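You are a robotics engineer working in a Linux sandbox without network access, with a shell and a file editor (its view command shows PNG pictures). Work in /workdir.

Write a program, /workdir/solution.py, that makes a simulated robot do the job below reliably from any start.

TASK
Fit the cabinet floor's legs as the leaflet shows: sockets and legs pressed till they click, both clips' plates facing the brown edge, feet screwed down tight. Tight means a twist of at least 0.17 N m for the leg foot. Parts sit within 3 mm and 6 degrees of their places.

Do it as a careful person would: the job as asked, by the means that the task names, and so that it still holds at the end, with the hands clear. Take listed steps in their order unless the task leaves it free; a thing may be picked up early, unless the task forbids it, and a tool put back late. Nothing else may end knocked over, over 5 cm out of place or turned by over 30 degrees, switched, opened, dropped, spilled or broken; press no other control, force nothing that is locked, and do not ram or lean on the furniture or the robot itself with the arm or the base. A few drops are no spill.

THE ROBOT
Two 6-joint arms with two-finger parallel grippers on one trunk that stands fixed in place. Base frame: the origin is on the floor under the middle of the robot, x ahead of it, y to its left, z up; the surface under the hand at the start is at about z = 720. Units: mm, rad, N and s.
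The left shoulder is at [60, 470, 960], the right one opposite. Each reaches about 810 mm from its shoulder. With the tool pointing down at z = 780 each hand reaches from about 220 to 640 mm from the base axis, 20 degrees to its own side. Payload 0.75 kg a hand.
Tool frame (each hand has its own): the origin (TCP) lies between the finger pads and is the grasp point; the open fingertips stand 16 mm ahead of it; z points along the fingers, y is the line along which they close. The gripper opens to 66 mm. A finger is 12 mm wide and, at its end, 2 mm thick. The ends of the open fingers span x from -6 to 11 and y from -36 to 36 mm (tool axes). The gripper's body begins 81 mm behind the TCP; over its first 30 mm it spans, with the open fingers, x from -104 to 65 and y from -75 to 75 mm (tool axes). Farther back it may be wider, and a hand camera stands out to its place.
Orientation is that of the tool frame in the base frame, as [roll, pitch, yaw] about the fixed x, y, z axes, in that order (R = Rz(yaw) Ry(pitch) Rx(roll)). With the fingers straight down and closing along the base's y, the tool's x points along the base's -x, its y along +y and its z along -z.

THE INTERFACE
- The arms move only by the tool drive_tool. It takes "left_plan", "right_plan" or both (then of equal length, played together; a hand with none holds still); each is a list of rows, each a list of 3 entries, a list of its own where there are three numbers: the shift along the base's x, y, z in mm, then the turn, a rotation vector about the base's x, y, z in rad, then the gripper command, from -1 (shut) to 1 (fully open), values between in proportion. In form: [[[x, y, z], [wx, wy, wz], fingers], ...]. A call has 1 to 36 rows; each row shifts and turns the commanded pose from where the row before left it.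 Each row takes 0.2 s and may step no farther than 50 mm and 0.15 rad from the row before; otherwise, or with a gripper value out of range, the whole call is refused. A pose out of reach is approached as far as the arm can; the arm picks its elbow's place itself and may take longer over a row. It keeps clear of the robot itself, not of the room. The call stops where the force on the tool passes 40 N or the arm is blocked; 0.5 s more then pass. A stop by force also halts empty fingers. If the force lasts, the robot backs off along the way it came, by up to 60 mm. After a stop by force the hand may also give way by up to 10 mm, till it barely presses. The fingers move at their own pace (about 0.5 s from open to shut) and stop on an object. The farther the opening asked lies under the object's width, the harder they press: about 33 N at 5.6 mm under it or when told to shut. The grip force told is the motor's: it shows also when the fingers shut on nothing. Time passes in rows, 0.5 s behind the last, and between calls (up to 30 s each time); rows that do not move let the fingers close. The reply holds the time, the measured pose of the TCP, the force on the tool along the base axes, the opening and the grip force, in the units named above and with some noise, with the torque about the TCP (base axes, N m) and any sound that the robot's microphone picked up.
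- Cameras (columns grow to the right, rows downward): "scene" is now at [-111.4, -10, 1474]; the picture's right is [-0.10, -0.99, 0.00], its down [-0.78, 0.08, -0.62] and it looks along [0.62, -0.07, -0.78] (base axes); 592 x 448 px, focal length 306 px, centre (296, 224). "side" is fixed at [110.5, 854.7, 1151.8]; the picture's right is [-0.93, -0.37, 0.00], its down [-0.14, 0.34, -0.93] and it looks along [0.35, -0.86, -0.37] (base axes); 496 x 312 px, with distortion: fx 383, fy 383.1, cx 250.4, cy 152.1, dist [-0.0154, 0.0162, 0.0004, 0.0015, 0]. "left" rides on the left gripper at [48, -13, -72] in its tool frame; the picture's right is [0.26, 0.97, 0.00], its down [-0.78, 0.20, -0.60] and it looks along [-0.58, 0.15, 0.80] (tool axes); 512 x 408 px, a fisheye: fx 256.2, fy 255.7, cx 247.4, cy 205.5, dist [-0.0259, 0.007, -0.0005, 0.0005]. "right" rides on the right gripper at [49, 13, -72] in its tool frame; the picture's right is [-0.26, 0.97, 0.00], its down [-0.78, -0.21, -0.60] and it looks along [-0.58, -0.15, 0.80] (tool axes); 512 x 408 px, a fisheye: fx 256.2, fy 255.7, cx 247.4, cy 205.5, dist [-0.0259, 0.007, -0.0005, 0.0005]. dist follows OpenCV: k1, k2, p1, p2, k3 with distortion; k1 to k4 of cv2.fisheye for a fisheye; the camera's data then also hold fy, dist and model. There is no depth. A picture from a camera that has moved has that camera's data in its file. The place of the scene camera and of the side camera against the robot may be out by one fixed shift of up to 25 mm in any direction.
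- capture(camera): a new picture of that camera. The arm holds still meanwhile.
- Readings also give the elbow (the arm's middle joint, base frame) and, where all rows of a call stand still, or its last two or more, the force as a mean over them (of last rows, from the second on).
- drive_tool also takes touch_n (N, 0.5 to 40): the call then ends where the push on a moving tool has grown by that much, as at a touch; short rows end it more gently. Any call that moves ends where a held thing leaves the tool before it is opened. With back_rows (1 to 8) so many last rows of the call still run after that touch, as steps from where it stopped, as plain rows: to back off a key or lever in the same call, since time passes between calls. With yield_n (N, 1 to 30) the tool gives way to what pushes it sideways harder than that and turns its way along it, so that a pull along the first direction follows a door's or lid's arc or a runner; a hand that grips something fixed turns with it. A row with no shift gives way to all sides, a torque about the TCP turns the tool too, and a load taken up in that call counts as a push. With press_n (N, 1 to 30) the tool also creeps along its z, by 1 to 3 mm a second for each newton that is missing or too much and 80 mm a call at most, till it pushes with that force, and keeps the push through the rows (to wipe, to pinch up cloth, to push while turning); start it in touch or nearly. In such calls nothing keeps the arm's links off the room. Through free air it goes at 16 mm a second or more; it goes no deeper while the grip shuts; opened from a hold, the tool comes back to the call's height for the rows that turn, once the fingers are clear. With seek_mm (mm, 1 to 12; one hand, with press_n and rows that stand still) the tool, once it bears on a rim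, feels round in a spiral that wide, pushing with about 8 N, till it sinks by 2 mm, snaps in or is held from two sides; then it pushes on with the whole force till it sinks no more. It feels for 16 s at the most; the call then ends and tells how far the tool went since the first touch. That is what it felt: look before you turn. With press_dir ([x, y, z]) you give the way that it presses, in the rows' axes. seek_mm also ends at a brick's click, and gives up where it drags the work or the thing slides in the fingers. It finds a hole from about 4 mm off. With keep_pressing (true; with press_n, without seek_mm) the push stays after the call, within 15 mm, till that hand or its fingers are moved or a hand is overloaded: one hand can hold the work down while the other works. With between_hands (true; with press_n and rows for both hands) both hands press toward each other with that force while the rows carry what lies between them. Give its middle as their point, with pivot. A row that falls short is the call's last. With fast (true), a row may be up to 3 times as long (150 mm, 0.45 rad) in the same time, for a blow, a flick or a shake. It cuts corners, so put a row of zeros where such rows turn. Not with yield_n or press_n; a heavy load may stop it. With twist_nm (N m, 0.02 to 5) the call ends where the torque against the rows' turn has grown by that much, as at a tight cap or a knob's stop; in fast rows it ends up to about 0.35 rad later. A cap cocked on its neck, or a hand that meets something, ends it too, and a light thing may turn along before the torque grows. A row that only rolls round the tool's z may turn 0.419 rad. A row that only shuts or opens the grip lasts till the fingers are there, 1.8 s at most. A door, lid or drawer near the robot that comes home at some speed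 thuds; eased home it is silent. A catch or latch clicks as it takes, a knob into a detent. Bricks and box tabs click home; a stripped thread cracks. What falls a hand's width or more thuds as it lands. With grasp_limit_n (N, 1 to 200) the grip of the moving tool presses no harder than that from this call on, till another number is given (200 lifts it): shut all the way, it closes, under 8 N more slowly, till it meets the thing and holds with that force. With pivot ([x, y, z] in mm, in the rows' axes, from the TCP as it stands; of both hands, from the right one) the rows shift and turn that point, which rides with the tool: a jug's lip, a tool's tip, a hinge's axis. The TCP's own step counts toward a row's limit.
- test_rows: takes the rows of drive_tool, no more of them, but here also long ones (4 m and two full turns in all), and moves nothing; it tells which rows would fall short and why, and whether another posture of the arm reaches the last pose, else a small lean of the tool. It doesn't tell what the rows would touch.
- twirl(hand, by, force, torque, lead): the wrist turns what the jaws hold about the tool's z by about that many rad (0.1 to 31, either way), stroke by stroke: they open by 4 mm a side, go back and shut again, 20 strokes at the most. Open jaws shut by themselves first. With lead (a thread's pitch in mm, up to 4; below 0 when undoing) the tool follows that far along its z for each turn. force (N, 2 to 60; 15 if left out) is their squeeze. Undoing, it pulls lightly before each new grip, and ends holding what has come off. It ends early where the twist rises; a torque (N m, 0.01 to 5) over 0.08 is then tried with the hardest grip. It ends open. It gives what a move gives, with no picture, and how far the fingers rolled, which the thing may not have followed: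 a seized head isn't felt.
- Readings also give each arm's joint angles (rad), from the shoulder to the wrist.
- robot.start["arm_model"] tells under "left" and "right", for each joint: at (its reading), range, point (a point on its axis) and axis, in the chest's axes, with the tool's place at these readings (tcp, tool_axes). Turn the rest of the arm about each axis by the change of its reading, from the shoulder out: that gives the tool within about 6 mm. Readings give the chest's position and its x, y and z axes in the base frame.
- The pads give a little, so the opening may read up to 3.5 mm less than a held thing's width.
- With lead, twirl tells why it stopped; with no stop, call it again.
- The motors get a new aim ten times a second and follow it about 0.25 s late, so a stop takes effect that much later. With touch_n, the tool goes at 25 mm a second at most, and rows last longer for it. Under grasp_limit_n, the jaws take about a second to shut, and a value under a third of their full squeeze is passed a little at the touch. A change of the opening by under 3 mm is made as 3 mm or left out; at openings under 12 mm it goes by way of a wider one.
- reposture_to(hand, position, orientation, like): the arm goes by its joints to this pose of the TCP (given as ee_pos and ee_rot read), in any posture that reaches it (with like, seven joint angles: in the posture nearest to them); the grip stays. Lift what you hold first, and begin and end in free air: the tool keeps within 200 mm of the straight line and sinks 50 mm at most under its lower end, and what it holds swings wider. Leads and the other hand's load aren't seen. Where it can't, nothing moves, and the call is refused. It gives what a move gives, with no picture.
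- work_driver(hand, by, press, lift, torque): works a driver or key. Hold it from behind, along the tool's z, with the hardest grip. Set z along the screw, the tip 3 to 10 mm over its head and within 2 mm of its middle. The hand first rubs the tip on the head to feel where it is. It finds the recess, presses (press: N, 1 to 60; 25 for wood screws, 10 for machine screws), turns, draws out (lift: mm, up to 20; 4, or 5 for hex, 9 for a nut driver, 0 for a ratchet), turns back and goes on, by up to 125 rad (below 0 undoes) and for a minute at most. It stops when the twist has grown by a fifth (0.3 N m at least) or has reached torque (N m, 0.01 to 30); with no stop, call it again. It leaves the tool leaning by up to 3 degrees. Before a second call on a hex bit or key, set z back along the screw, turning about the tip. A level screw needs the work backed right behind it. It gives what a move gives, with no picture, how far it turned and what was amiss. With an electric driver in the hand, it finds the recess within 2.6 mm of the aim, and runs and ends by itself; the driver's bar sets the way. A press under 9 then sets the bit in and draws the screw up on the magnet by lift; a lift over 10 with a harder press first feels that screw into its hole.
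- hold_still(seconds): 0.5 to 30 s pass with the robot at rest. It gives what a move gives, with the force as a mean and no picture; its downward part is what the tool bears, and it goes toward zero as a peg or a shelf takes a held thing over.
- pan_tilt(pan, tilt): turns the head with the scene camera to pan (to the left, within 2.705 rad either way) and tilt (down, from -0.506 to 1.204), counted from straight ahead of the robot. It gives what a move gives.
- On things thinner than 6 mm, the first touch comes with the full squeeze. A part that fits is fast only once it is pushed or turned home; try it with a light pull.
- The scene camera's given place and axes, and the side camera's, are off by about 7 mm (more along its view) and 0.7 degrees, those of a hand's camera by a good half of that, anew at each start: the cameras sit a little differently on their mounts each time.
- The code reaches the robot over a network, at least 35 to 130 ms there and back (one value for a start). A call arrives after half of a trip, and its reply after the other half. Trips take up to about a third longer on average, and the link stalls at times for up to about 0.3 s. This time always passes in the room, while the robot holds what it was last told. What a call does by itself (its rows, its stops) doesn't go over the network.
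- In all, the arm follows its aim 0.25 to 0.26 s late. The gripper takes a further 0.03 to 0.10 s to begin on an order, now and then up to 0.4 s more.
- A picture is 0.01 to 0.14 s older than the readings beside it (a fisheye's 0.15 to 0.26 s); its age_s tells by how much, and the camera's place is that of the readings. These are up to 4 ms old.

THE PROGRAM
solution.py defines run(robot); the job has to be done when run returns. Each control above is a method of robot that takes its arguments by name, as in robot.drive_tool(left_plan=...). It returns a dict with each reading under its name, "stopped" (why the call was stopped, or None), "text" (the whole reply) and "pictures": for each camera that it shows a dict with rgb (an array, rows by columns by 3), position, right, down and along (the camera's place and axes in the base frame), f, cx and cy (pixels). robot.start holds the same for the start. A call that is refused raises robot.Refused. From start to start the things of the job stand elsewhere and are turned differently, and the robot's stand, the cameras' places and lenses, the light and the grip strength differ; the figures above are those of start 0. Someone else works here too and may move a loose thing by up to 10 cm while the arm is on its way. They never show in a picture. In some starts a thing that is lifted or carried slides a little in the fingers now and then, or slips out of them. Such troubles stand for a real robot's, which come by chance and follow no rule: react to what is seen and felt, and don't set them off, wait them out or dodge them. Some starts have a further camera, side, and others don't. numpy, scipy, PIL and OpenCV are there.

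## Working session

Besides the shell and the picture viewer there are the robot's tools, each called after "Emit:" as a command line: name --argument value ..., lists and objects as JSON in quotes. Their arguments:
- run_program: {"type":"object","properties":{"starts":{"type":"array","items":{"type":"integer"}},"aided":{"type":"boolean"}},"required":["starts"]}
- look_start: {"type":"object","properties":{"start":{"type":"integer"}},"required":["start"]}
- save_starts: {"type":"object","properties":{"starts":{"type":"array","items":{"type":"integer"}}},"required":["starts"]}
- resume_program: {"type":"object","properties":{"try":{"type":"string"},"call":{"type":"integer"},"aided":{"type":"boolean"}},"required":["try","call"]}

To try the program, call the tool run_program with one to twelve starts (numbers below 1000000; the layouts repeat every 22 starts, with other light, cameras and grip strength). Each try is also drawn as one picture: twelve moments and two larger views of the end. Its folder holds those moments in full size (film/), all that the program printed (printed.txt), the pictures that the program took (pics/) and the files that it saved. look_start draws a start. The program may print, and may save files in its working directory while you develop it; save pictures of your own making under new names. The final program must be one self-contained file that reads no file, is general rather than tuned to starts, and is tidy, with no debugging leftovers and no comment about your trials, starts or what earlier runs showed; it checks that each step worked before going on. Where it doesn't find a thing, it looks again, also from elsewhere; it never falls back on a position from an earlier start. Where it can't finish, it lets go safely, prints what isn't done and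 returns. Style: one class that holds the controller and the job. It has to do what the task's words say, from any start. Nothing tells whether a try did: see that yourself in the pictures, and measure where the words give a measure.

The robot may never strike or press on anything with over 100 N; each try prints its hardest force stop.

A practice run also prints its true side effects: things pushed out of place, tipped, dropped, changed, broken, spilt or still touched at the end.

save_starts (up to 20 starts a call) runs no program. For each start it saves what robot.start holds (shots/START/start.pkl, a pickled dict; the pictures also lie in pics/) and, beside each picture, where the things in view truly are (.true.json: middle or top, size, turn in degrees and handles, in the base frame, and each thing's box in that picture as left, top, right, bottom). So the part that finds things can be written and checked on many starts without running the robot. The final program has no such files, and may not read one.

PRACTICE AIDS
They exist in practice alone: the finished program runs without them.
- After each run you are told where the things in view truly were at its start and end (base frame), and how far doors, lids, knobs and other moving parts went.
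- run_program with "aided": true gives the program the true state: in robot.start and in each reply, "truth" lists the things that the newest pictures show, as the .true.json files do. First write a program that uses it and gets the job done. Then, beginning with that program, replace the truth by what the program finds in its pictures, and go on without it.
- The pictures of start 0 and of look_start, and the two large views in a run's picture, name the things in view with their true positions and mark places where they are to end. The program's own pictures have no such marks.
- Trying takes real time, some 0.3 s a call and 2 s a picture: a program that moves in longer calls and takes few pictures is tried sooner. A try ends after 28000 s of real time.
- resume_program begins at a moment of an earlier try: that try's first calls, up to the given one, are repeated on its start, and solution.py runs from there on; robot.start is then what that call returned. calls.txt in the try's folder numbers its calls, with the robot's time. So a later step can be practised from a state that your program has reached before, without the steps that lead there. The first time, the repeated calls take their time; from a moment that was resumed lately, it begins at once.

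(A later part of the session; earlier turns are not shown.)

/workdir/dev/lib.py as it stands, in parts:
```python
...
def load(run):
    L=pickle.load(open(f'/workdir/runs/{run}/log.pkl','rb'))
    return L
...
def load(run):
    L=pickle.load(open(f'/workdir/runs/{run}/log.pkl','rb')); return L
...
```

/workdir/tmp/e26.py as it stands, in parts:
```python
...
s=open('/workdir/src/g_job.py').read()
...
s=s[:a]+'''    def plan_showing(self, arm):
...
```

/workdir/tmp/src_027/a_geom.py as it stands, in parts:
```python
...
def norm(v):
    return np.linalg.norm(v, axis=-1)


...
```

```bash
cd /workdir && cat dev/tw1.py dev/end1.py dev/full.py dev/mk.sh dev/xtra.py dev/wrap.py; ls runs | tail -15
```

```text
import pickle,sys,numpy as np,glob
for d in sys.argv[1:]:
    L=pickle.load(open(f'runs/{d}/log.pkl','rb')); show=-1; s=''
    for i,(n,k,o) in enumerate(L):
        h='left' if 'left_plan' in k else 'right' if 'right_plan' in k else None
        if not h or not o.get('truth'): continue
        f=[t for t in o['truth'] if t['name']=='leg foot' and np.linalg.norm(np.subtract(t['centre'],o[h+'_ee_pos']))<40 and t['centre'][2]<833.5]
        if not f:
            if s: print(d,s); s=''
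            continue
        if o[h+'_opening']<55 or 'OPEN' not in s[-5:]:
            s+=' %s%d:%+.2f'%('STOP' if o['stopped'] else 'T' if 'twist_nm' in k else 'C' if 'grasp_limit_n' in k else '',f[0]['yaw'],o[h+'_wrist_torque'][2]) if o[h+'_opening']<55 else ' %dOPEN'%f[0]['yaw']
import pickle,glob,sys,numpy as np,re
for d in sorted(glob.glob(f'runs/{sys.argv[1]}_start*/log.pkl')):
    L=pickle.load(open(d,'rb')); tr=[o['truth'] for n,k,o in L if o.get('truth') and any(t['name']=='cabinet floor' for t in o['truth'])]
    if not tr: continue
    f0=[t for t in tr[0] if t['name']=='cabinet floor'][0]; tr=tr[-1]; f=[t for t in tr if t['name']=='cabinet floor'][0]; s=''
    for x,y in((-1,1),(-1,-1),(1,1),(1,-1)):
        g=lambda n:[t for t in tr if t['name']==n and (t['centre'][0]-f['centre'][0])*x>0 and 100<(t['centre'][1]-f['centre'][1])*y<180 and t['centre'][2]>750]
        so,fo,cl=g('leg socket'),g('leg foot'),g('toe-kick clip')
        s+=' | '+(('z%d t%d'%(so[0]['centre'][2]-750,so[0]['tilt'])) if so else '-')+((' f%+d%+d z%d'%(*np.subtract(fo[0]['centre'],so[0]['centre'])[:2],fo[0]['centre'][2]-750)) if fo and so else '')+((' c%+d'%(cl[0]['yaw']-f['yaw'])) if cl else '')
    print(d.split('/')[1],'floor %+d%+d %+d'%(*np.subtract(f['centre'],f0['centre'])[:2],f['yaw']-f0['yaw']),s)
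def main(r,J):
    J.run()
#!/bin/bash
# mk.sh experiment.py [state.pkl ...]
cd /workdir
cat src/[a-z]_*.py dev/wrap.py dev/xtra.py dev/$1 > solution.py
shift
if [ -n "$1" ]; then python3 -c "
import sys
print('STATES=[pickle.loads(b) for b in %r]'%[open(f,'rb').read() for f in sys.argv[1:]])" "$@" >> solution.py; fi
python3 -m py_compile solution.py

import sys,functools
VIEWS=[]; REAL=time.time()
def D(v): return np.asarray(v)*[1,1,1,57.3,57.3,57.3]
def pdesc(J,p):
    T=inverse(J.floor)@p.T
    return '%s(%.0f %.0f %.0f t%.0f h%.0f q%.1f k%.1f)'%(p.kind.name,*T[:3,3],angle_between(T[:3,2],Z)/DEG,heading_of(T[:,2] if abs(T[2,2])<.99 else T[:,0])/DEG,getattr(p,'quality',0),p.known)
def rdesc(J,r):
    if r is None: return None
    G=r.grasp; W=r.goal@G
    return '%s cost %.1f %s lean %.0f%s op %.0f -> goal %s tilt %.0f tool head %.0f lean %.0f'%(r.arm.name,r.cost,'held' if r.part is r.arm.held else pdesc(J,r.part),angle_between(G[:3,2],-Z)/DEG,'' if G[2,0]<=1e-6 else 'hi',r.opening,np.round(apply(inverse(J.floor),r.goal[:3,3])),angle_between(r.goal[:3,2],Z)/DEG,heading_of(W[:,1])/DEG-90,angle_between(W[:3,2],-Z)/DEG)
def flat(o):
    if isinstance(o,Record):
        if any(o is k for k in KINDS): return ('K',o.name)
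        return ('R',{k:flat(v) for k,v in vars(o).items()})
    if isinstance(o,list): return [flat(v) for v in o]
    return o
def unflat(o):
    if isinstance(o,tuple) and len(o)==2 and isinstance(o[0],str):
        return [k for k in KINDS if k.name==o[1]][0] if o[0]=='K' else Record(**{k:unflat(v) for k,v in o[1].items()})
    if isinstance(o,list): return [unflat(v) for v in o]
    return o
_fit=fit_pose; LAST=[None]; FITS=[]
def fit_pose(*a,**k): LAST[0]=_fit(*a,**k); FITS.append(LAST[0]); del FITS[:-40]; return LAST[0]
_pegs=sight_pegs
def sight_pegs(view,T):
    p=_pegs(view,T); say('  pegs spin %.1f doubt %.1f merit %.1f rival %.1f score %.2f'%(p.spin/DEG,p.doubt/DEG,p.merit,p.rival,p.fit.score),p.clear,np.round(p.fit.T[:3,3]-T[:3,3],1)); note(('socket',p.fit.T),('prior',T)); return p
def true_off(s,T):
    t={t['name']:t for t in s.robot.truth if norm(t['centre'][:2]-T[:2,3])<30}
    return (np.subtract(t['leg foot']['centre'],t['leg socket']['centre'])[:2],t['leg socket']['tilt']) if 'leg foot' in t and 'leg socket' in t else None
def note(*things):
    if VIEWS: VIEWS[-1][6].extend(things)
class Exp(LegFitter):
    depth=0
    def dump(s):
        pickle.dump(dict(floor=s.floor,leaflet=flat(s.leaflet),arms=flat(s.arms),places=[(p.filled,p.done) for p in s.places],loose=flat(s.loose),last_seen=s.last_seen),open('state%d.pkl'%(len(LOG)-1),'wb'))
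        save(); pickle.dump((VIEWS,s.floor),open('views.pkl','wb'))
    def restore(s,d):
        s.floor=d['floor']; s.leaflet=unflat(d['leaflet']); s.loose=[Record(**{'looks':0,'leeway':0,**vars(p),'misses':p.misses or []}) for p in unflat(d['loose'])]; s.last_seen=d['last_seen']
        for a,v in zip(s.arms,unflat(d['arms'])): vars(a).update(vars(v))
        for a in s.arms:
            if a.held: a.held=Record(**{'firm':True,'looks':0,'leeway':0,**vars(a.held)})
        for p,f in zip(s.places,d['places']): p.filled,p.done=f
        s.take_in(s.robot.start)
    def look(s,arm):
        v=LegFitter.look(s,arm); f=sys._getframe(1); names=[]
        while f and len(names)<2:
            if f.f_code.co_name not in names: names.append(f.f_code.co_name)
            f=f.f_back
        VIEWS.append((len(LOG)-1,arm.name,v.tool,v.T,arm.opening,'/'.join(names),[])); return v
    def set_up(s):
        if 'STATES' in globals(): s.restore(min(STATES,key=lambda d:sum(norm(a.q-v.q) for a,v in zip(s.arms,unflat(d['arms']))))); return True
        ok=LegFitter.set_up(s); say('setup',ok,s.floor[:3,3],' '.join(pdesc(s,p) for p in s.loose)); return ok
    def advance(s,pl):
        s.dump(); say('== %s %d  real %.0f'%(pl.kind.name,pl.hole,time.time()-REAL),'held' if any(a.held for a in s.arms) else '')
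        try: return LegFitter.advance(s,pl)
        except RuntimeError as e: say('SETBACK',e); raise
    def drive(s,arm,rows,**k):
        o=LegFitter.drive(s,arm,rows,**k)
        if o['stopped'] and 'torque grew' not in o['stopped'] or o.get('heard') not in (None,'snap'): say('  !!',arm.name,o['stopped'],o.get('heard'),arm.force)
        return o
    def take_stock(s,arm):
        old=[(p,p.T,p.kind) for p in s.loose]; v=LegFitter.take_stock(s,arm)
        ch=['-'+pdesc(s,p) for p,T,k in old if not s.is_loose(p)]+['+'+pdesc(s,p) for p in s.loose if not any(p is o[0] for o in old)]+['~'+pdesc(s,p) for p,T,k in old if s.is_loose(p) and (p.kind is not k or norm(p.T[:3,3]-T[:3,3])>6 or abs(p.T[:3,2]@T[:3,2])<.97)]
        note(*[(p.kind.name,p.T) for p in s.loose])
        if ch and hasattr(s,'began'): say('  stock',' '.join(ch))
        return v
    def examine(s,part,attempt): say('  examine',pdesc(s,part),attempt); LegFitter.examine(s,part,attempt); say('  ->',pdesc(s,part))
    def search(s,*a,**k): say('  search'); LegFitter.search(s,*a,**k); say('  searched short',s.shortfall())
    def plan_next(s,pl):
        s.began=1; t=time.time(); r=LegFitter.plan_next(s,pl); say('  next %.1fs'%(time.time()-t),rdesc(s,r)); return r
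    def put_down(s,r): say('  put',rdesc(s,r)); LegFitter.put_down(s,r)
    def pick(s,r):
        T=r.part.T; ok=LegFitter.pick(s,r); say('  pick',ok,'score %.2f'%LAST[0].score,D(difference(r.part.T,T)),r.arm.opening); return ok
    def check_hold(s,arm):
        T=arm.held.T; v=LegFitter.check_hold(s,arm); f=next((f for f in FITS if f.T is arm.held.T),LAST[0])
        say('  hold %.2f'%f.score,D(difference(arm.held.T,T))); note((arm.held.kind.name,v.tool@arm.held.T)); return v
    def locate_floor(s,v):
        F=s.floor; T=LegFitter.locate_floor(s,v); f=LAST[0]; c=v.tool[:3,3]*[1,1,0]+[0,0,750]
        say('  floor %.2f %d'%(f.score,f.count),apply(T@inverse(F),c)-c,rotvec(T@inverse(F))/DEG,'MOVED' if s.floor is not F else ''); note(('floor',T)); return T
    def insert(s,pl,spin):
        W=s.floor@pl.local@spin@inverse(pl.arm.held.T); say('  insert head %.0f lean %.0f strain %.1f'%(heading_of(W[:,1])/DEG-90,angle_between(W[:3,2],-Z)/DEG,s.strain(pl.arm,W)))
        g=LegFitter.insert(s,pl,spin); say('  inserted',None if g is None else '%.1f'%(pl.kind.entry-s.height_over(pl.arm,g))); return g
    def settle(s,arm,goal,within,tries):
        n=len(LOG); f=arm.force; e=LegFitter.settle(s,arm,goal,within,tries)
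        if e>2.5 or norm(arm.force-f)>9: say('  settle %.1f in %d'%(e,len(LOG)-n),'dF',arm.force-f)
        return e
    def align(s,pl,spin): s.seat=LegFitter.align(s,pl,spin); return s.seat
    def push(s,arm,axes,force):
        o=LegFitter.push(s,arm,axes,force); d=(s.tool(arm)@arm.held.T-s.seat)[:3,3]; say('  push',force,d,'F',arm.force,o.get('heard') or ''); return o
    def inspect(s,pl):
        d=LegFitter.inspect(s,pl); say('  inspect %.2f'%LAST[0].score,d,D(difference(LAST[0].T,s.floor@pl.local))); note((pl.kind.name,LAST[0].T)); return d
    def home_in(s,arm,goal,tip,*a,**k):
        n=len(LOG); e=LegFitter.home_in(s,arm,goal,tip,*a,**k); say('  home',len(LOG)-n,apply(s.tool(arm),tip)-apply(goal,tip),'%.1f'%(norm(difference(s.tool(arm),goal)[3:])/DEG),'el %.0f'%(arm.q[2]/DEG)); s.homed=goal,tip; return e
    def sink(s,arm,by,rows):
        o=LegFitter.sink(s,arm,by,rows); goal,tip=s.homed; say('  sink',by,apply(s.tool(arm),tip)-apply(goal,tip)+2.5*Z,'F',arm.force); return o
    def feel_in(s,arm):
        LegFitter.feel_in(s,arm); goal,tip=s.homed; o=LOG[-1][2]; say('  seek',apply(s.tool(arm),tip)-apply(goal,tip)+2.5*Z,'F',arm.force,o.get('heard') or '',o.get('the %s tool went since the first touch'%arm.name))
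    def orbit(s,arm,axis,hold,a,b,*x,**k):
        o=LegFitter.orbit(s,arm,axis,hold,a,b,*x,**k)
        if 'twist_nm' in k or 'step' in k:
            C=s.tool(arm)@inverse(hold); say('  stroke %.0f of %.0f lean %.0f'%(wrap(a-heading_of((inverse(axis)@C)[:,0])-1.5)/DEG+1.5/DEG,(a-b)/DEG,angle_between(hold[:3,2],-Z)/DEG),C[:3,3]-axis[:3,3],'tilt %.1f'%(angle_between(C[:3,2],axis[:3,2])/DEG),'F',arm.force,'Mz',o[arm.name+'_wrist_torque'][2],'op',arm.opening,'STOP' if o['stopped'] else '')
        return o
    def sight_foot(s,pl,foot):
        del FITS[:]; T,h=LegFitter.sight_foot(s,pl,foot); say('  foot height %.1f score %.2f'%(h[2],FITS[0].score),'off',T[:3,:3]@h,'true',true_off(s,T)); note(('foot',T@pose(h))); return T,h
    def press_down(s,*a): say('  press_down'); return LegFitter.press_down(s,*a)
    def sight_clip(s,pl):
        T,a=LegFitter.sight_clip(s,pl); say('  clip',None if a is None else '%.1f'%(a/DEG),T[:3,3],[ (t['centre'],t['yaw']) for t in s.robot.truth if ('clip' in t['name'] and norm(t['centre']-T[:3,3])<30) or 'floor' in t['name']]); note(('clip',T@spun(a or 0))); return T,a
    def square_clip(s,pl): s.dump(); say('== square',pl.hole,'real %.0f'%(time.time()-REAL)); return LegFitter.square_clip(s,pl)
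def run(robot):
    r=Proxy(robot); J=Exp(r)
    try: main(r,J)
    except Exception: traceback.print_exc(); say('CRASH',traceback.format_exc()[-600:])
    finally: J.dump()

import pickle,time,traceback
np.set_printoptions(precision=2, suppress=True, linewidth=170)
def say(*a):
    with open('out.txt','a') as f: print('[%d]'%(len(LOG)-1),*a,file=f)
LOG=[]
def _strip(o):
    o=dict(o)
    if o.get('pictures'): o['pictures']={c:{k:v for k,v in p.items() if k!='rgb'} for c,p in o['pictures'].items()}
    return o
class Proxy:
    def __init__(s,r): s.r=r; s.start=r.start; s.Refused=r.Refused; LOG.append(('start',{},_strip(r.start))); s.truth=r.start.get('truth',[])
    def __getattr__(s,name):
        def f(**kw):
            if len(LOG)>1700: raise Exception('call cap')
            o=getattr(s.r,name)(**kw); LOG.append((name,kw,_strip(o)))
            if o.get('truth'): s.truth=o['truth']
            return o
        return f
def save(): pickle.dump(LOG,open('log.pkl','wb'))
def true_pose(t):
    return np.array(t['centre'],float)
def near(r,name,p): return min((t for t in r.truth if t['name']==name),key=lambda t:norm(np.array(t['centre'])[:2]-p[:2]))
def brief(t): return '%s %s yaw %g tilt %g z %s'%(t['name'],t['centre'],t['yaw'],t['tilt'],t['foot_top_z'])
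027_start61
027_start64
027_start65
028_start66
028_start67
028_start68
028_start69
028_start70
028_start72
028_start73
028_start77
028_start79
028_start81
028_start84
028_start85
```

```bash
cd /workdir && python3 dev/tw1.py 028_start72 028_start66 028_start67 | cut -c1-700; ls runs/028_start72; cat runs/028_start72/printed.txt | head; grep -n "stroke\|press_down\|== foot" runs/028_start72/out.txt | cut -c1-170 | head -70
```

```text
028_start72  -78OPEN C-78:+0.00 -78:+0.05
028_start72  T89:+0.07 89:-0.04 89OPEN C89:+0.05 89:-0.05 T-21:+0.05 -22:+0.07 -22OPEN C-21:+0.04 -22:+0.06 T-124:+0.06 T-132:+0.06 -132:+0.00 -132OPEN C-132:-0.11 -132:+0.01 STOP-180:-0.15 -180:-0.13 -180OPEN C180:+0.01 -180:-0.12 STOP179:-0.37 179:-0.29 179OPEN C179:-0.08 179:-0.19 179:-0.26 179:-0.10 179:-0.05 179OPEN
028_start72  130OPEN C130:-0.02 130:+0.00
028_start72  T89:+0.02 89:-0.03 89OPEN C89:-0.01 89:+0.00 T-13:+0.04 T-89:+0.32 -89:+0.15 -89OPEN C-89:-0.05 -89:+0.00 STOP-91:-0.26 -91:-0.25 -92OPEN C-92:-0.01 -92:+0.01 STOP-94:-0.27 -94:-0.27 -95OPEN C-95:+0.02 -95:+0.05 -95:-0.03 -95:-0.01 -95:+0.01 -95OPEN
028_start72  90OPEN C90:-0.04 90:+0.07
028_start72  T147:+0.06 146:-0.03 147OPEN C147:-0.08 147:-0.03 T44:+0.06 T-4:+0.08 -4:-0.08 -4OPEN C-4:-0.08 -4:-0.04 STOP-47:-0.07 -47:-0.03 -47OPEN C-47:+0.01 -47:+0.00 STOP-52:-0.06 -52:-0.03 -52OPEN C-52:-0.04 -52:+0.10 -52:+0.04 -52:+0.09 -52:+0.12 -52OPEN
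028_start72  -159OPEN C-159:+0.03 -159:-0.01
028_start72  T53:+0.08 53:+0.00 53OPEN C53:-0.03 53:+0.00 T-49:+0.05 STOP-124:-0.01 -124:-0.04 -124OPEN C-124:-0.02 -124:-0.04 STOP-126:-0.28 -126:-0.25 -126OPEN C-126:-0.05 -126:-0.01 -126:-0.08 -126:+0.01 -126:-0.03 -126OPEN
028_start72  -94OPEN
028_start66  155OPEN C156:-0.01 155:+0.02
028_start66  T-128:+0.06 -128:-0.01 -128OPEN C-128:+0.00 -128:-0.03 T130:+0.05 T55:+0.31 55:+0.05 55OPEN C55:-0.02 55:-0.01 STOP53:-0.19 53:-0.24 53OPEN C53:+0.02 53:-0.02 STOP50:-0.23 50:-0.22 50OPEN C50:-0.02 50:+0.02 50:-0.02 50:-0.01 50:-0.01 50OPEN
028_start66  46OPEN C46:-0.04 47:+0.01
028_start66  T103:+0.06 103:+0.05 103OPEN C103:+0.06 103:-0.06 T1:+0.09 T-74:+0.33 -74:-0.08 -74OPEN C-74:+0.02 -74:-0.08 STOP-77:-0.22 -77:-0.22 -77OPEN C-77:+0.00 -77:-0.10 STOP-80:-0.36 -80:-0.33 -81OPEN C-80:-0.07 -80:-0.09 -80:-0.06 -80:-0.03 -81:+0.00 -81OPEN
028_start66  115OPEN C115:-0.06 115:-0.03
028_start66  T171:+0.08 171:+0.04 171OPEN C170:+0.02 171:-0.05 T68:+0.04 T31:+0.08 31:-0.04 31OPEN C31:-0.11 31:-0.04 T-73:+0.06 T-109:+0.34 -109:+0.13 -109OPEN C-108:+0.09 -108:+0.04 STOP-110:-0.37 -110:-0.35 -110OPEN C-110:+0.04 -110:-0.08 STOP-111:-0.36 -111:-0.35 -111OPEN C-111:+0.07 -111:-0.16 -111:-0.24 -111:-0.14 -111:-0.09 -111OPEN
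028_start66  -96OPEN C-96:+0.00 -95:-0.01
028_start66  T42:+0.07 42:-0.02 42OPEN C42:-0.04 42:-0.03 T-60:+0.05 T-135:+0.37 -135:+0.12 -135OPEN C-135:+0.01 -135:-0.01 STOP-137:-0.21 -137:-0.16 -137OPEN C-137:+0.03 -137:-0.07 STOP-140:-0.18 -140:-0.19 -140OPEN C-140:-0.01 -140:+0.01 -140:-0.06 -140:-0.05 -140:-0.01 -140OPEN
028_start67  -167OPEN C-167:+0.01 -166:+0.06
028_start67  T-33:+0.08 T-34:+0.07 -34:+0.01 -34OPEN C-34:+0.06 -34:+0.03 T-137:+0.05 T175:+0.05 174:-0.04 174OPEN C174:-0.03 174:-0.09 STOP135:-0.10 135:-0.12 135OPEN C135:+0.00 135:-0.08 STOP131:-0.18 131:-0.15 130OPEN C130:-0.03 131:-0.20 131:-0.12 131:-0.08 131:-0.13 130OPEN
028_start67  -101OPEN C-101:-0.03 -101:+0.01
028_start67  T-174:+0.06 -174:-0.03 -174OPEN C-174:+0.00 -175:+0.07 T83:+0.05 T8:+0.32 8:+0.14 8OPEN C8:-0.01 8:+0.00 STOP5:-0.24 5:-0.27 5OPEN C5:-0.04 5:-0.03 STOP2:-0.09 2:-0.09 2OPEN C2:+0.01 2:+0.00 2:-0.03 2:-0.03 2:-0.01 2OPEN
028_start67  178OPEN C178:-0.04 178:-0.01
028_start67  T73:+0.03 73:+0.06 73OPEN C73:-0.04 73:-0.01 T-29:+0.03 T-104:+0.32 -104:+0.07 -104OPEN C-104:+0.03 -104:+0.04 STOP-107:-0.28 -107:-0.26 -107OPEN C-107:-0.01 -107:-0.03 STOP-108:-0.03 -108:-0.07 -108OPEN C-108:+0.01 -108:+0.01 -108:+0.05 -108:+0.07 -108:+0.13 -108OPEN
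028_start67  129OPEN C129:-0.03 129:+0.01
028_start67  T-17:+0.02 -17:+0.00 -17OPEN C-17:+0.00 -17:-0.01 T-120:+0.00 T165:+0.30 165:+0.04 165OPEN C165:+0.01 165:+0.04 STOP159:+0.04 159:+0.08 159OPEN C159:+0.02 159:+0.01 STOP159:-0.14 159:-0.09 159OPEN C159:-0.06 159:-0.02 159:-0.02 159:-0.06 159:-0.03 159OPEN
calls.txt
film
film.png
log.pkl
out.txt
pics
printed.txt
solution.py
state1004.pkl
state105.pkl
state1051.pkl
state1065.pkl
state130.pkl
state140.pkl
state163.pkl
state170.pkl
state196.pkl
state203.pkl
state255.pkl
state257.pkl
state266.pkl
state283.pkl
state286.pkl
state294.pkl
state303.pkl
state311.pkl
state329.pkl
state339.pkl
state357.pkl
state365.pkl
state374.pkl
state384.pkl
state400.pkl
state411.pkl
state420.pkl
state432.pkl
state450.pkl
state452.pkl
state460.pkl
state469.pkl
state477.pkl
state491.pkl
state494.pkl
state501.pkl
state509.pkl
state640.pkl
state649.pkl
state660.pkl
state67.pkl
state74.pkl
state765.pkl
state775.pkl
state786.pkl
state900.pkl
state907.pkl
state915.pkl
state98.pkl
views.pkl
All parts are fitted.
283:[494] == foot 3  real 1504 
286:[501] == foot 3  real 1518 held
295:[509] == foot 3  real 1539 held
298:[517]   stroke 110 of 110 lean 35 [-0.04  1.04 -0.25] tilt 1.1 F [-2.1 -2.9 15.2] Mz 0.11 op 48.2 
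301:[524]   stroke 110 of 110 lean 35 [-0.49  0.64  0.25] tilt 0.8 F [-2.5 -3.3 16.1] Mz 0.1 op 48.2 
305:[533]   stroke 111 of 110 lean 35 [0.35 0.02 0.13] tilt 0.8 F [-3.7 -3.5 15.4] Mz 0.1 op 48.2 
308:[540]   stroke 110 of 110 lean 35 [-0.11  0.42  0.24] tilt 0.5 F [-1.1 -2.6 14.2] Mz 0.05 op 48.2 
311:[547]   stroke 110 of 110 lean 35 [-0.1   0.86  0.15] tilt 0.5 F [-1.5 -3.  15.1] Mz 0.07 op 48.2 
315:[559]   stroke 110 of 110 lean 35 [0.06 0.4  0.16] tilt 0.9 F [-2.8 -2.1 15.6] Mz 0.09 op 48.6 
318:[566]   stroke 110 of 110 lean 34 [ 0.03  0.29 -0.25] tilt 0.8 F [-0.1 -1.6 14.7] Mz 0.09 op 48.6 
322:[578]   stroke 110 of 110 lean 34 [-0.01  0.83 -0.13] tilt 0.9 F [-3.9 -2.6 14.9] Mz 0.09 op 48.2 
326:[590]   stroke 110 of 110 lean 35 [ 0.37  0.49 -0.23] tilt 0.7 F [-2.2 -3.5 15.6] Mz 0.07 op 48.2 
329:[597]   stroke 110 of 110 lean 35 [-0.01  1.04  0.03] tilt 0.5 F [-2.6 -2.8 15.2] Mz 0.05 op 48.2 
333:[607]   stroke 110 of 110 lean 35 [ 0.53  0.59 -0.26] tilt 0.4 F [-6.5 -5.1 15.9] Mz 0.06 op 47.9 
337:[617]   stroke 48 of 110 lean 35 [-0.71 -0.08  0.2 ] tilt 0.3 F [ 0.5 -0.1 -1.3] Mz -0.15 op 48.2 STOP
340:[624]   stroke 1 of 110 lean 34 [-0.97 -0.78  0.39] tilt 0.8 F [-4.2 -2.2 -4.1] Mz -0.37 op 47.9 STOP
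343:[628]   press_down
347:[640] == foot 1  real 2286 
351:[649] == foot 1  real 2306 held
362:[660] == foot 1  real 2349 held
366:[673]   stroke 179 of 180 lean 0 [ 0.3 -2.  -1.8] tilt 0.9 F [-2.8 -3.9 13.1] Mz 0.04 op 48.2 
370:[683]   stroke 179 of 180 lean 0 [-0.99 -1.   -1.41] tilt 1.7 F [-6.4 -5.4 12.1] Mz 0.03 op 48.2 
374:[692]   stroke 179 of 180 lean 0 [-1.43 -0.91 -1.53] tilt 1.2 F [-0.6  0.7  5.3] Mz 0.06 op 48.2 
378:[703]   stroke 179 of 180 lean 1 [-1.15 -0.68 -1.4 ] tilt 1.9 F [-6.  -5.6 11.8] Mz 0.04 op 47.9 
382:[714]   stroke 180 of 180 lean 0 [-0.19 -0.92 -2.11] tilt 0.6 F [-0.8 -1.2 12.3] Mz 0.05 op 47.9 
386:[724]   stroke 180 of 180 lean 0 [-0.47 -2.08 -1.88] tilt 0.3 F [-0.2 -1.5  4.7] Mz 0.02 op 47.9 
389:[732]   stroke 178 of 180 lean 0 [ 0.9  -1.72 -1.39] tilt 0.3 F [6.1 3.4 7.8] Mz 0.32 op 48.2 
392:[739]   stroke 3 of 180 lean 0 [-0.19  0.03 -0.1 ] tilt 0.2 F [-1.9 -1.1  1.9] Mz -0.26 op 48.2 STOP
396:[751]   stroke 3 of 180 lean 0 [-0.06 -0.03 -0.  ] tilt 0.1 F [-1.7 -1.   4. ] Mz -0.27 op 47.9 STOP
399:[755]   press_down
403:[765] == foot 2  real 3007 
406:[775] == foot 2  real 3024 held
413:[786] == foot 2  real 3062 held
417:[799]   stroke 150 of 150 lean 20 [-0.24  0.39 -1.88] tilt 0.7 F [-2.3  0.7 12.5] Mz 0.07 op 48.2 
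420:[806]   stroke 150 of 150 lean 20 [ 0.4  -0.18 -2.18] tilt 0.8 F [-3.1  0.9 13.4] Mz 0.06 op 48.6 
424:[818]   stroke 150 of 150 lean 20 [-0.89  0.83 -1.62] tilt 1.0 F [-2.6  0.6  9.8] Mz 0.08 op 48.2 
428:[828]   stroke 151 of 150 lean 20 [ 0.29 -0.5  -2.24] tilt 1.5 F [-4.1  1.2 10.3] Mz 0.07 op 48.2 
432:[840]   stroke 150 of 150 lean 20 [-1.67 -0.57 -2.2 ] tilt 0.7 F [-7.7  2.8 14. ] Mz 0.04 op 48.6 
436:[852]   stroke 150 of 150 lean 20 [-0.37 -0.22 -2.07] tilt 1.1 F [-6.8  2.1 11.2] Mz 0.07 op 48.2 
440:[861]   stroke 150 of 150 lean 20 [-0.03 -0.17 -2.45] tilt 0.7 F [-7.5  3.7 13.7] Mz 0.06 op 48.2 
444:[873]   stroke 150 of 150 lean 20 [-0.97 -0.28 -2.01] tilt 0.5 F [-6.1  3.2 15.6] Mz 0.08 op 48.6 
447:[880]   stroke 44 of 150 lean 20 [-0.38  0.07 -0.18] tilt 0.4 F [-0.2  0.5 -3.4] Mz -0.07 op 48.2 STOP
450:[887]   stroke 5 of 150 lean 20 [-0.34  0.05  0.09] tilt 0.8 F [-2.   2.1 -1.4] Mz -0.06 op 48.2 STOP
453:[891]   press_down
456:[900] == foot 0  real 3683 
459:[907] == foot 0  real 3699 held
466:[915] == foot 0  real 3724 held
470:[927]   stroke 180 of 180 lean 0 [ 0.04  0.21 -2.08] tilt 0.5 F [ 1.   0.  16.1] Mz 0.02 op 48.2 
473:[934]   stroke 180 of 180 lean 0 [ 0.78  0.22 -2.06] tilt 0.6 F [-2.2  2.  14.1] Mz 0.03 op 48.2 
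476:[941]   stroke 179 of 180 lean 0 [ 0.41  1.59 -1.87] tilt 0.4 F [-0.8  1.4 17.8] Mz 0.01 op 47.9 
480:[951]   stroke 180 of 180 lean 0 [ 0.32  1.12 -1.65] tilt 0.2 F [-0.5  0.9 16.1] Mz 0.05 op 47.9 
483:[958]   stroke 180 of 180 lean 0 [ 1.19  1.31 -1.54] tilt 0.1 F [ 1.7 -1.2  9.7] Mz 0.07 op 47.9 
487:[967]   stroke 180 of 180 lean 0 [-0.21 -0.61 -1.68] tilt 0.0 F [-0.2 -0.3 14.5] Mz 0.08 op 47.9 
491:[980]   stroke 177 of 180 lean 0 [ 0.97  0.3  -1.74] tilt 0.4 F [0.1 0.7 2. ] Mz -0.01 op 47.9 STOP
495:[989]   stroke 3 of 180 lean 0 [-0.09 -0.12  0.05] tilt 0.4 F [0.3 0.  1.9] Mz -0.28 op 48.2 STOP
498:[993]   press_down
506:[1018]   stroke -18 of -18 lean 35 [-0.23  1.41 -0.22] tilt 0.5 F [0.4 2.  1.7] Mz -0.16 op 39.2 
510:[1026]   stroke -4 of -4 lean 35 [ 0.03  0.92 -0.22] tilt 0.2 F [ 1.1  3.3 -0.9] Mz -0.02 op 39.2 
514:[1039]   stroke -6 of -6 lean 35 [-0.59 -0.53 -0.13] tilt 0.1 F [ 2.5  3.5 -2.6] Mz -0.05 op 39.2 
518:[1048]   stroke -4 of -4 lean 35 [0.42 0.63 0.06] tilt 0.2 F [ 0.5  2.9 -1.3] Mz -0.05 op 39.2 
525:[1061]   stroke -2 of -2 lean 35 [-0.28 -0.07  0.27] tilt 0.4 F [-2.1  2.3  1.1] Mz -0.06 op 39.6 
```

```bash
cd /workdir && cat > dev/tw2.py <<'E'
import pickle,sys,numpy as np,glob
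for d in sys.argv[1:]:
    L=pickle.load(open(f'runs/{d}/log.pkl','rb')); s=''
    for i,(n,k,o) in enumerate(L):
        h='left' if 'left_plan' in k else 'right' if 'right_plan' in k else None
        if not h or not o.get('truth'): continue
        f=[t for t in o['truth'] if t['name']=='leg foot' and np.linalg.norm(np.subtract(t['centre'],o[h+'_ee_pos']))<40 and t['centre'][2]<833.5]
        if not f:
            if s: print(d,s); s=''
            continue
        if 'twist_nm' in k or o[h+'_opening']>55 and 'OPEN' not in s[-5:]:
            g=lambda n:[t['yaw'] for t in o['truth'] if t['name']==n and np.linalg.norm(np.subtract(t['centre'],f[0]['centre'])[:2])<8]
            s+=' %s f%s l%s s%s c%s'%('STOP' if o['stopped'] else 'T' if 'twist_nm' in k else '',f[0]['yaw'],g('cabinet leg') or g('leg'),g('leg socket'),g('toe-kick clip'))+('' if 'twist_nm' in k else ' OPEN')
    print(set(t['name'] for t in L[-1][2].get('truth',[])))
E
python3 dev/tw2.py 028_start72 | cut -c1-700; python3 - <<'E'
import pickle
L=pickle.load(open('/workdir/runs/028_start72/log.pkl','rb'))
print(L[887][1].keys(), L[887][2]['text'])
for t in L[887][2]['truth']: print(t)
E
```

```text
028_start72   f-78.0 l[] s[] c[] OPEN
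028_start72  T f89.0 l[64.0] s[-89.0] c[]  f89.0 l[64.0] s[-89.0] c[] OPEN T f-21.0 l[64.0] s[-89.0] c[]  f-22.0 l[64.0] s[-90.0] c[] OPEN T f-124.0 l[64.0] s[-90.0] c[] T f-132.0 l[64.0] s[-90.0] c[]  f-132.0 l[64.0] s[-89.0] c[] OPEN STOP f-180.0 l[64.0] s[-89.0] c[]  f-180.0 l[64.0] s[-89.0] c[] OPEN STOP f179.0 l[64.0] s[-89.0] c[]  f179.0 l[64.0] s[-90.0] c[] OPEN
028_start72   f130.0 l[] s[] c[] OPEN
028_start72  T f89.0 l[159.0] s[-90.0] c[-110.0]  f89.0 l[159.0] s[-90.0] c[-110.0] OPEN T f-13.0 l[159.0] s[-90.0] c[-110.0] T f-89.0 l[158.0] s[-91.0] c[-110.0]  f-89.0 l[159.0] s[-90.0] c[-110.0] OPEN STOP f-91.0 l[159.0] s[-90.0] c[-110.0]  f-92.0 l[159.0] s[-90.0] c[-110.0] OPEN STOP f-94.0 l[159.0] s[-90.0] c[-109.0]  f-95.0 l[159.0] s[-90.0] c[-109.0] OPEN
028_start72   f90.0 l[] s[] c[] OPEN
028_start72  T f147.0 l[87.0] s[90.0] c[]  f147.0 l[87.0] s[90.0] c[] OPEN T f44.0 l[87.0] s[90.0] c[] T f-4.0 l[87.0] s[90.0] c[]  f-4.0 l[87.0] s[90.0] c[] OPEN STOP f-47.0 l[87.0] s[90.0] c[]  f-47.0 l[87.0] s[90.0] c[] OPEN STOP f-52.0 l[87.0] s[90.0] c[]  f-52.0 l[87.0] s[90.0] c[] OPEN
028_start72   f-159.0 l[] s[] c[] OPEN
028_start72  T f53.0 l[-165.0] s[-90.0] c[-93.0]  f53.0 l[-165.0] s[-90.0] c[-93.0] OPEN T f-49.0 l[-165.0] s[-90.0] c[-93.0] STOP f-124.0 l[-165.0] s[-90.0] c[-93.0]  f-124.0 l[-165.0] s[-90.0] c[-93.0] OPEN STOP f-126.0 l[-165.0] s[-90.0] c[-93.0]  f-126.0 l[-165.0] s[-90.0] c[-93.0] OPEN
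028_start72   f-94.0 l[159.0] s[-90.0] c[-109.0] OPEN
{'leg foot', 'leg socket', 'toe-kick clip', 'cabinet leg'}
dict_keys(['left_plan', 'twist_nm']) time_s: 2130.0
left_ee_pos: [578.2, 186.9, 844.2]
left_ee_rot: [3.122, 0.304, -2.486]
left_ft_force: [-2.0, 2.1, -1.4]
left_wrist_torque: [-0.09, 0.05, -0.06]
left_opening: 48.2
left_gripper_force: 22.5
left_joint angles: [0.599, 0.942, 0.0, 0.806, -0.302, 1.326, 1.321]
left_elbow: [290.1, 314.0, 1088.0]
right_ee_pos: [283.6, -552.0, 1172.5]
right_ee_rot: [-3.133, 0.342, 2.786]
right_ft_force: [0.9, 0.2, 1.1]
right_wrist_torque: [-0.02, 0.0, -0.02]
right_opening: 65.9
right_gripper_force: 0.0
right_joint angles: [-0.34, -0.552, 0.0, 1.731, -0.014, 1.62, 0.014]
right_elbow: [-40.0, -434.9, 1247.1]
left joints allow a turn about the tool's z of: [4.363, -1.745]
chest position: [0.2, -0.1, 960.1]
chest axes: [[1.0, 0.0, -0.0001], [0.0, 1.0, 0.0], [0.0001, 0.0, 1.0]]
head pan, tilt: [-0.002, 0.951]
stopped in row 3 (left hand): the torque grew by the amount asked; the commanded pose is now the measured one
{'name': 'toe-kick clip', 'centre': [434.0, -96.0, 781.0], 'size': [40.0, 42.0, 15.0], 'yaw': -109.0, 'tilt': 0, 'foot_top_z': [774.0, 789.0]}
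{'name': 'toe-kick clip', 'centre': [435.0, 183.0, 781.0], 'size': [40.0, 42.0, 15.0], 'yaw': -92.0, 'tilt': 0, 'foot_top_z': [774.0, 789.0]}
{'name': 'leg socket', 'centre': [442.0, 183.0, 756.0], 'size': [55.0, 55.0, 35.0], 'yaw': -90.0, 'tilt': 0, 'foot_top_z': [739.0, 774.0]}
{'name': 'cabinet leg', 'centre': [441.0, -98.0, 793.0], 'size': [31.0, 31.0, 75.0], 'yaw': 159.0, 'tilt': 0, 'foot_top_z': [755.0, 830.0]}
{'name': 'leg foot', 'centre': [372.0, 468.0, 747.0], 'size': [49.0, 49.0, 31.0], 'yaw': -159.0, 'tilt': 0, 'foot_top_z': [732.0, 763.0]}
{'name': 'leg socket', 'centre': [577.0, -98.0, 756.0], 'size': [55.0, 55.0, 35.0], 'yaw': -90.0, 'tilt': 0, 'foot_top_z': [739.0, 774.0]}
{'name': 'cabinet leg', 'centre': [442.0, 183.0, 793.0], 'size': [31.0, 31.0, 75.0], 'yaw': -165.0, 'tilt': 0, 'foot_top_z': [755.0, 830.0]}
{'name': 'leg foot', 'centre': [441.0, -98.0, 831.0], 'size': [49.0, 49.0, 31.0], 'yaw': -94.0, 'tilt': 0, 'foot_top_z': [815.0, 846.0]}
{'name': 'leg socket', 'centre': [578.0, 182.0, 757.0], 'size': [55.0, 55.0, 35.0], 'yaw': 90.0, 'tilt': 0, 'foot_top_z': [739.0, 774.0]}
{'name': 'cabinet leg', 'centre': [577.0, 182.0, 793.0], 'size': [31.0, 31.0, 75.0], 'yaw': 87.0, 'tilt': 0, 'foot_top_z': [755.0, 830.0]}
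{'name': 'leg foot', 'centre': [577.0, 182.0, 831.0], 'size': [49.0, 49.0, 31.0], 'yaw': -52.0, 'tilt': 0, 'foot_top_z': [815.0, 847.0]}
{'name': 'leg socket', 'centre': [441.0, -98.0, 756.0], 'size': [55.0, 55.0, 35.0], 'yaw': -90.0, 'tilt': 0, 'foot_top_z': [739.0, 774.0]}
{'name': 'cabinet leg', 'centre': [577.0, -98.0, 793.0], 'size': [31.0, 31.0, 75.0], 'yaw': 63.0, 'tilt': 0, 'foot_top_z': [755.0, 830.0]}
{'name': 'leg foot', 'centre': [577.0, -98.0, 831.0], 'size': [49.0, 49.0, 31.0], 'yaw': 178.0, 'tilt': 0, 'foot_top_z': [815.0, 846.0]}
{'name': 'cabinet floor', 'centre': [504.0, 42.0, 741.0], 'size': [380.0, 234.0, 18.0], 'yaw': -90.0, 'tilt': 0, 'foot_top_z': [732.0, 750.0]}
{'name': 'cabinet legs kit board', 'centre': [510.0, 40.0, 734.0], 'size': [880.0, 320.0, 29.0], 'yaw': -90.0, 'tilt': 0, 'foot_top_z': [720.0, 749.0]}
```

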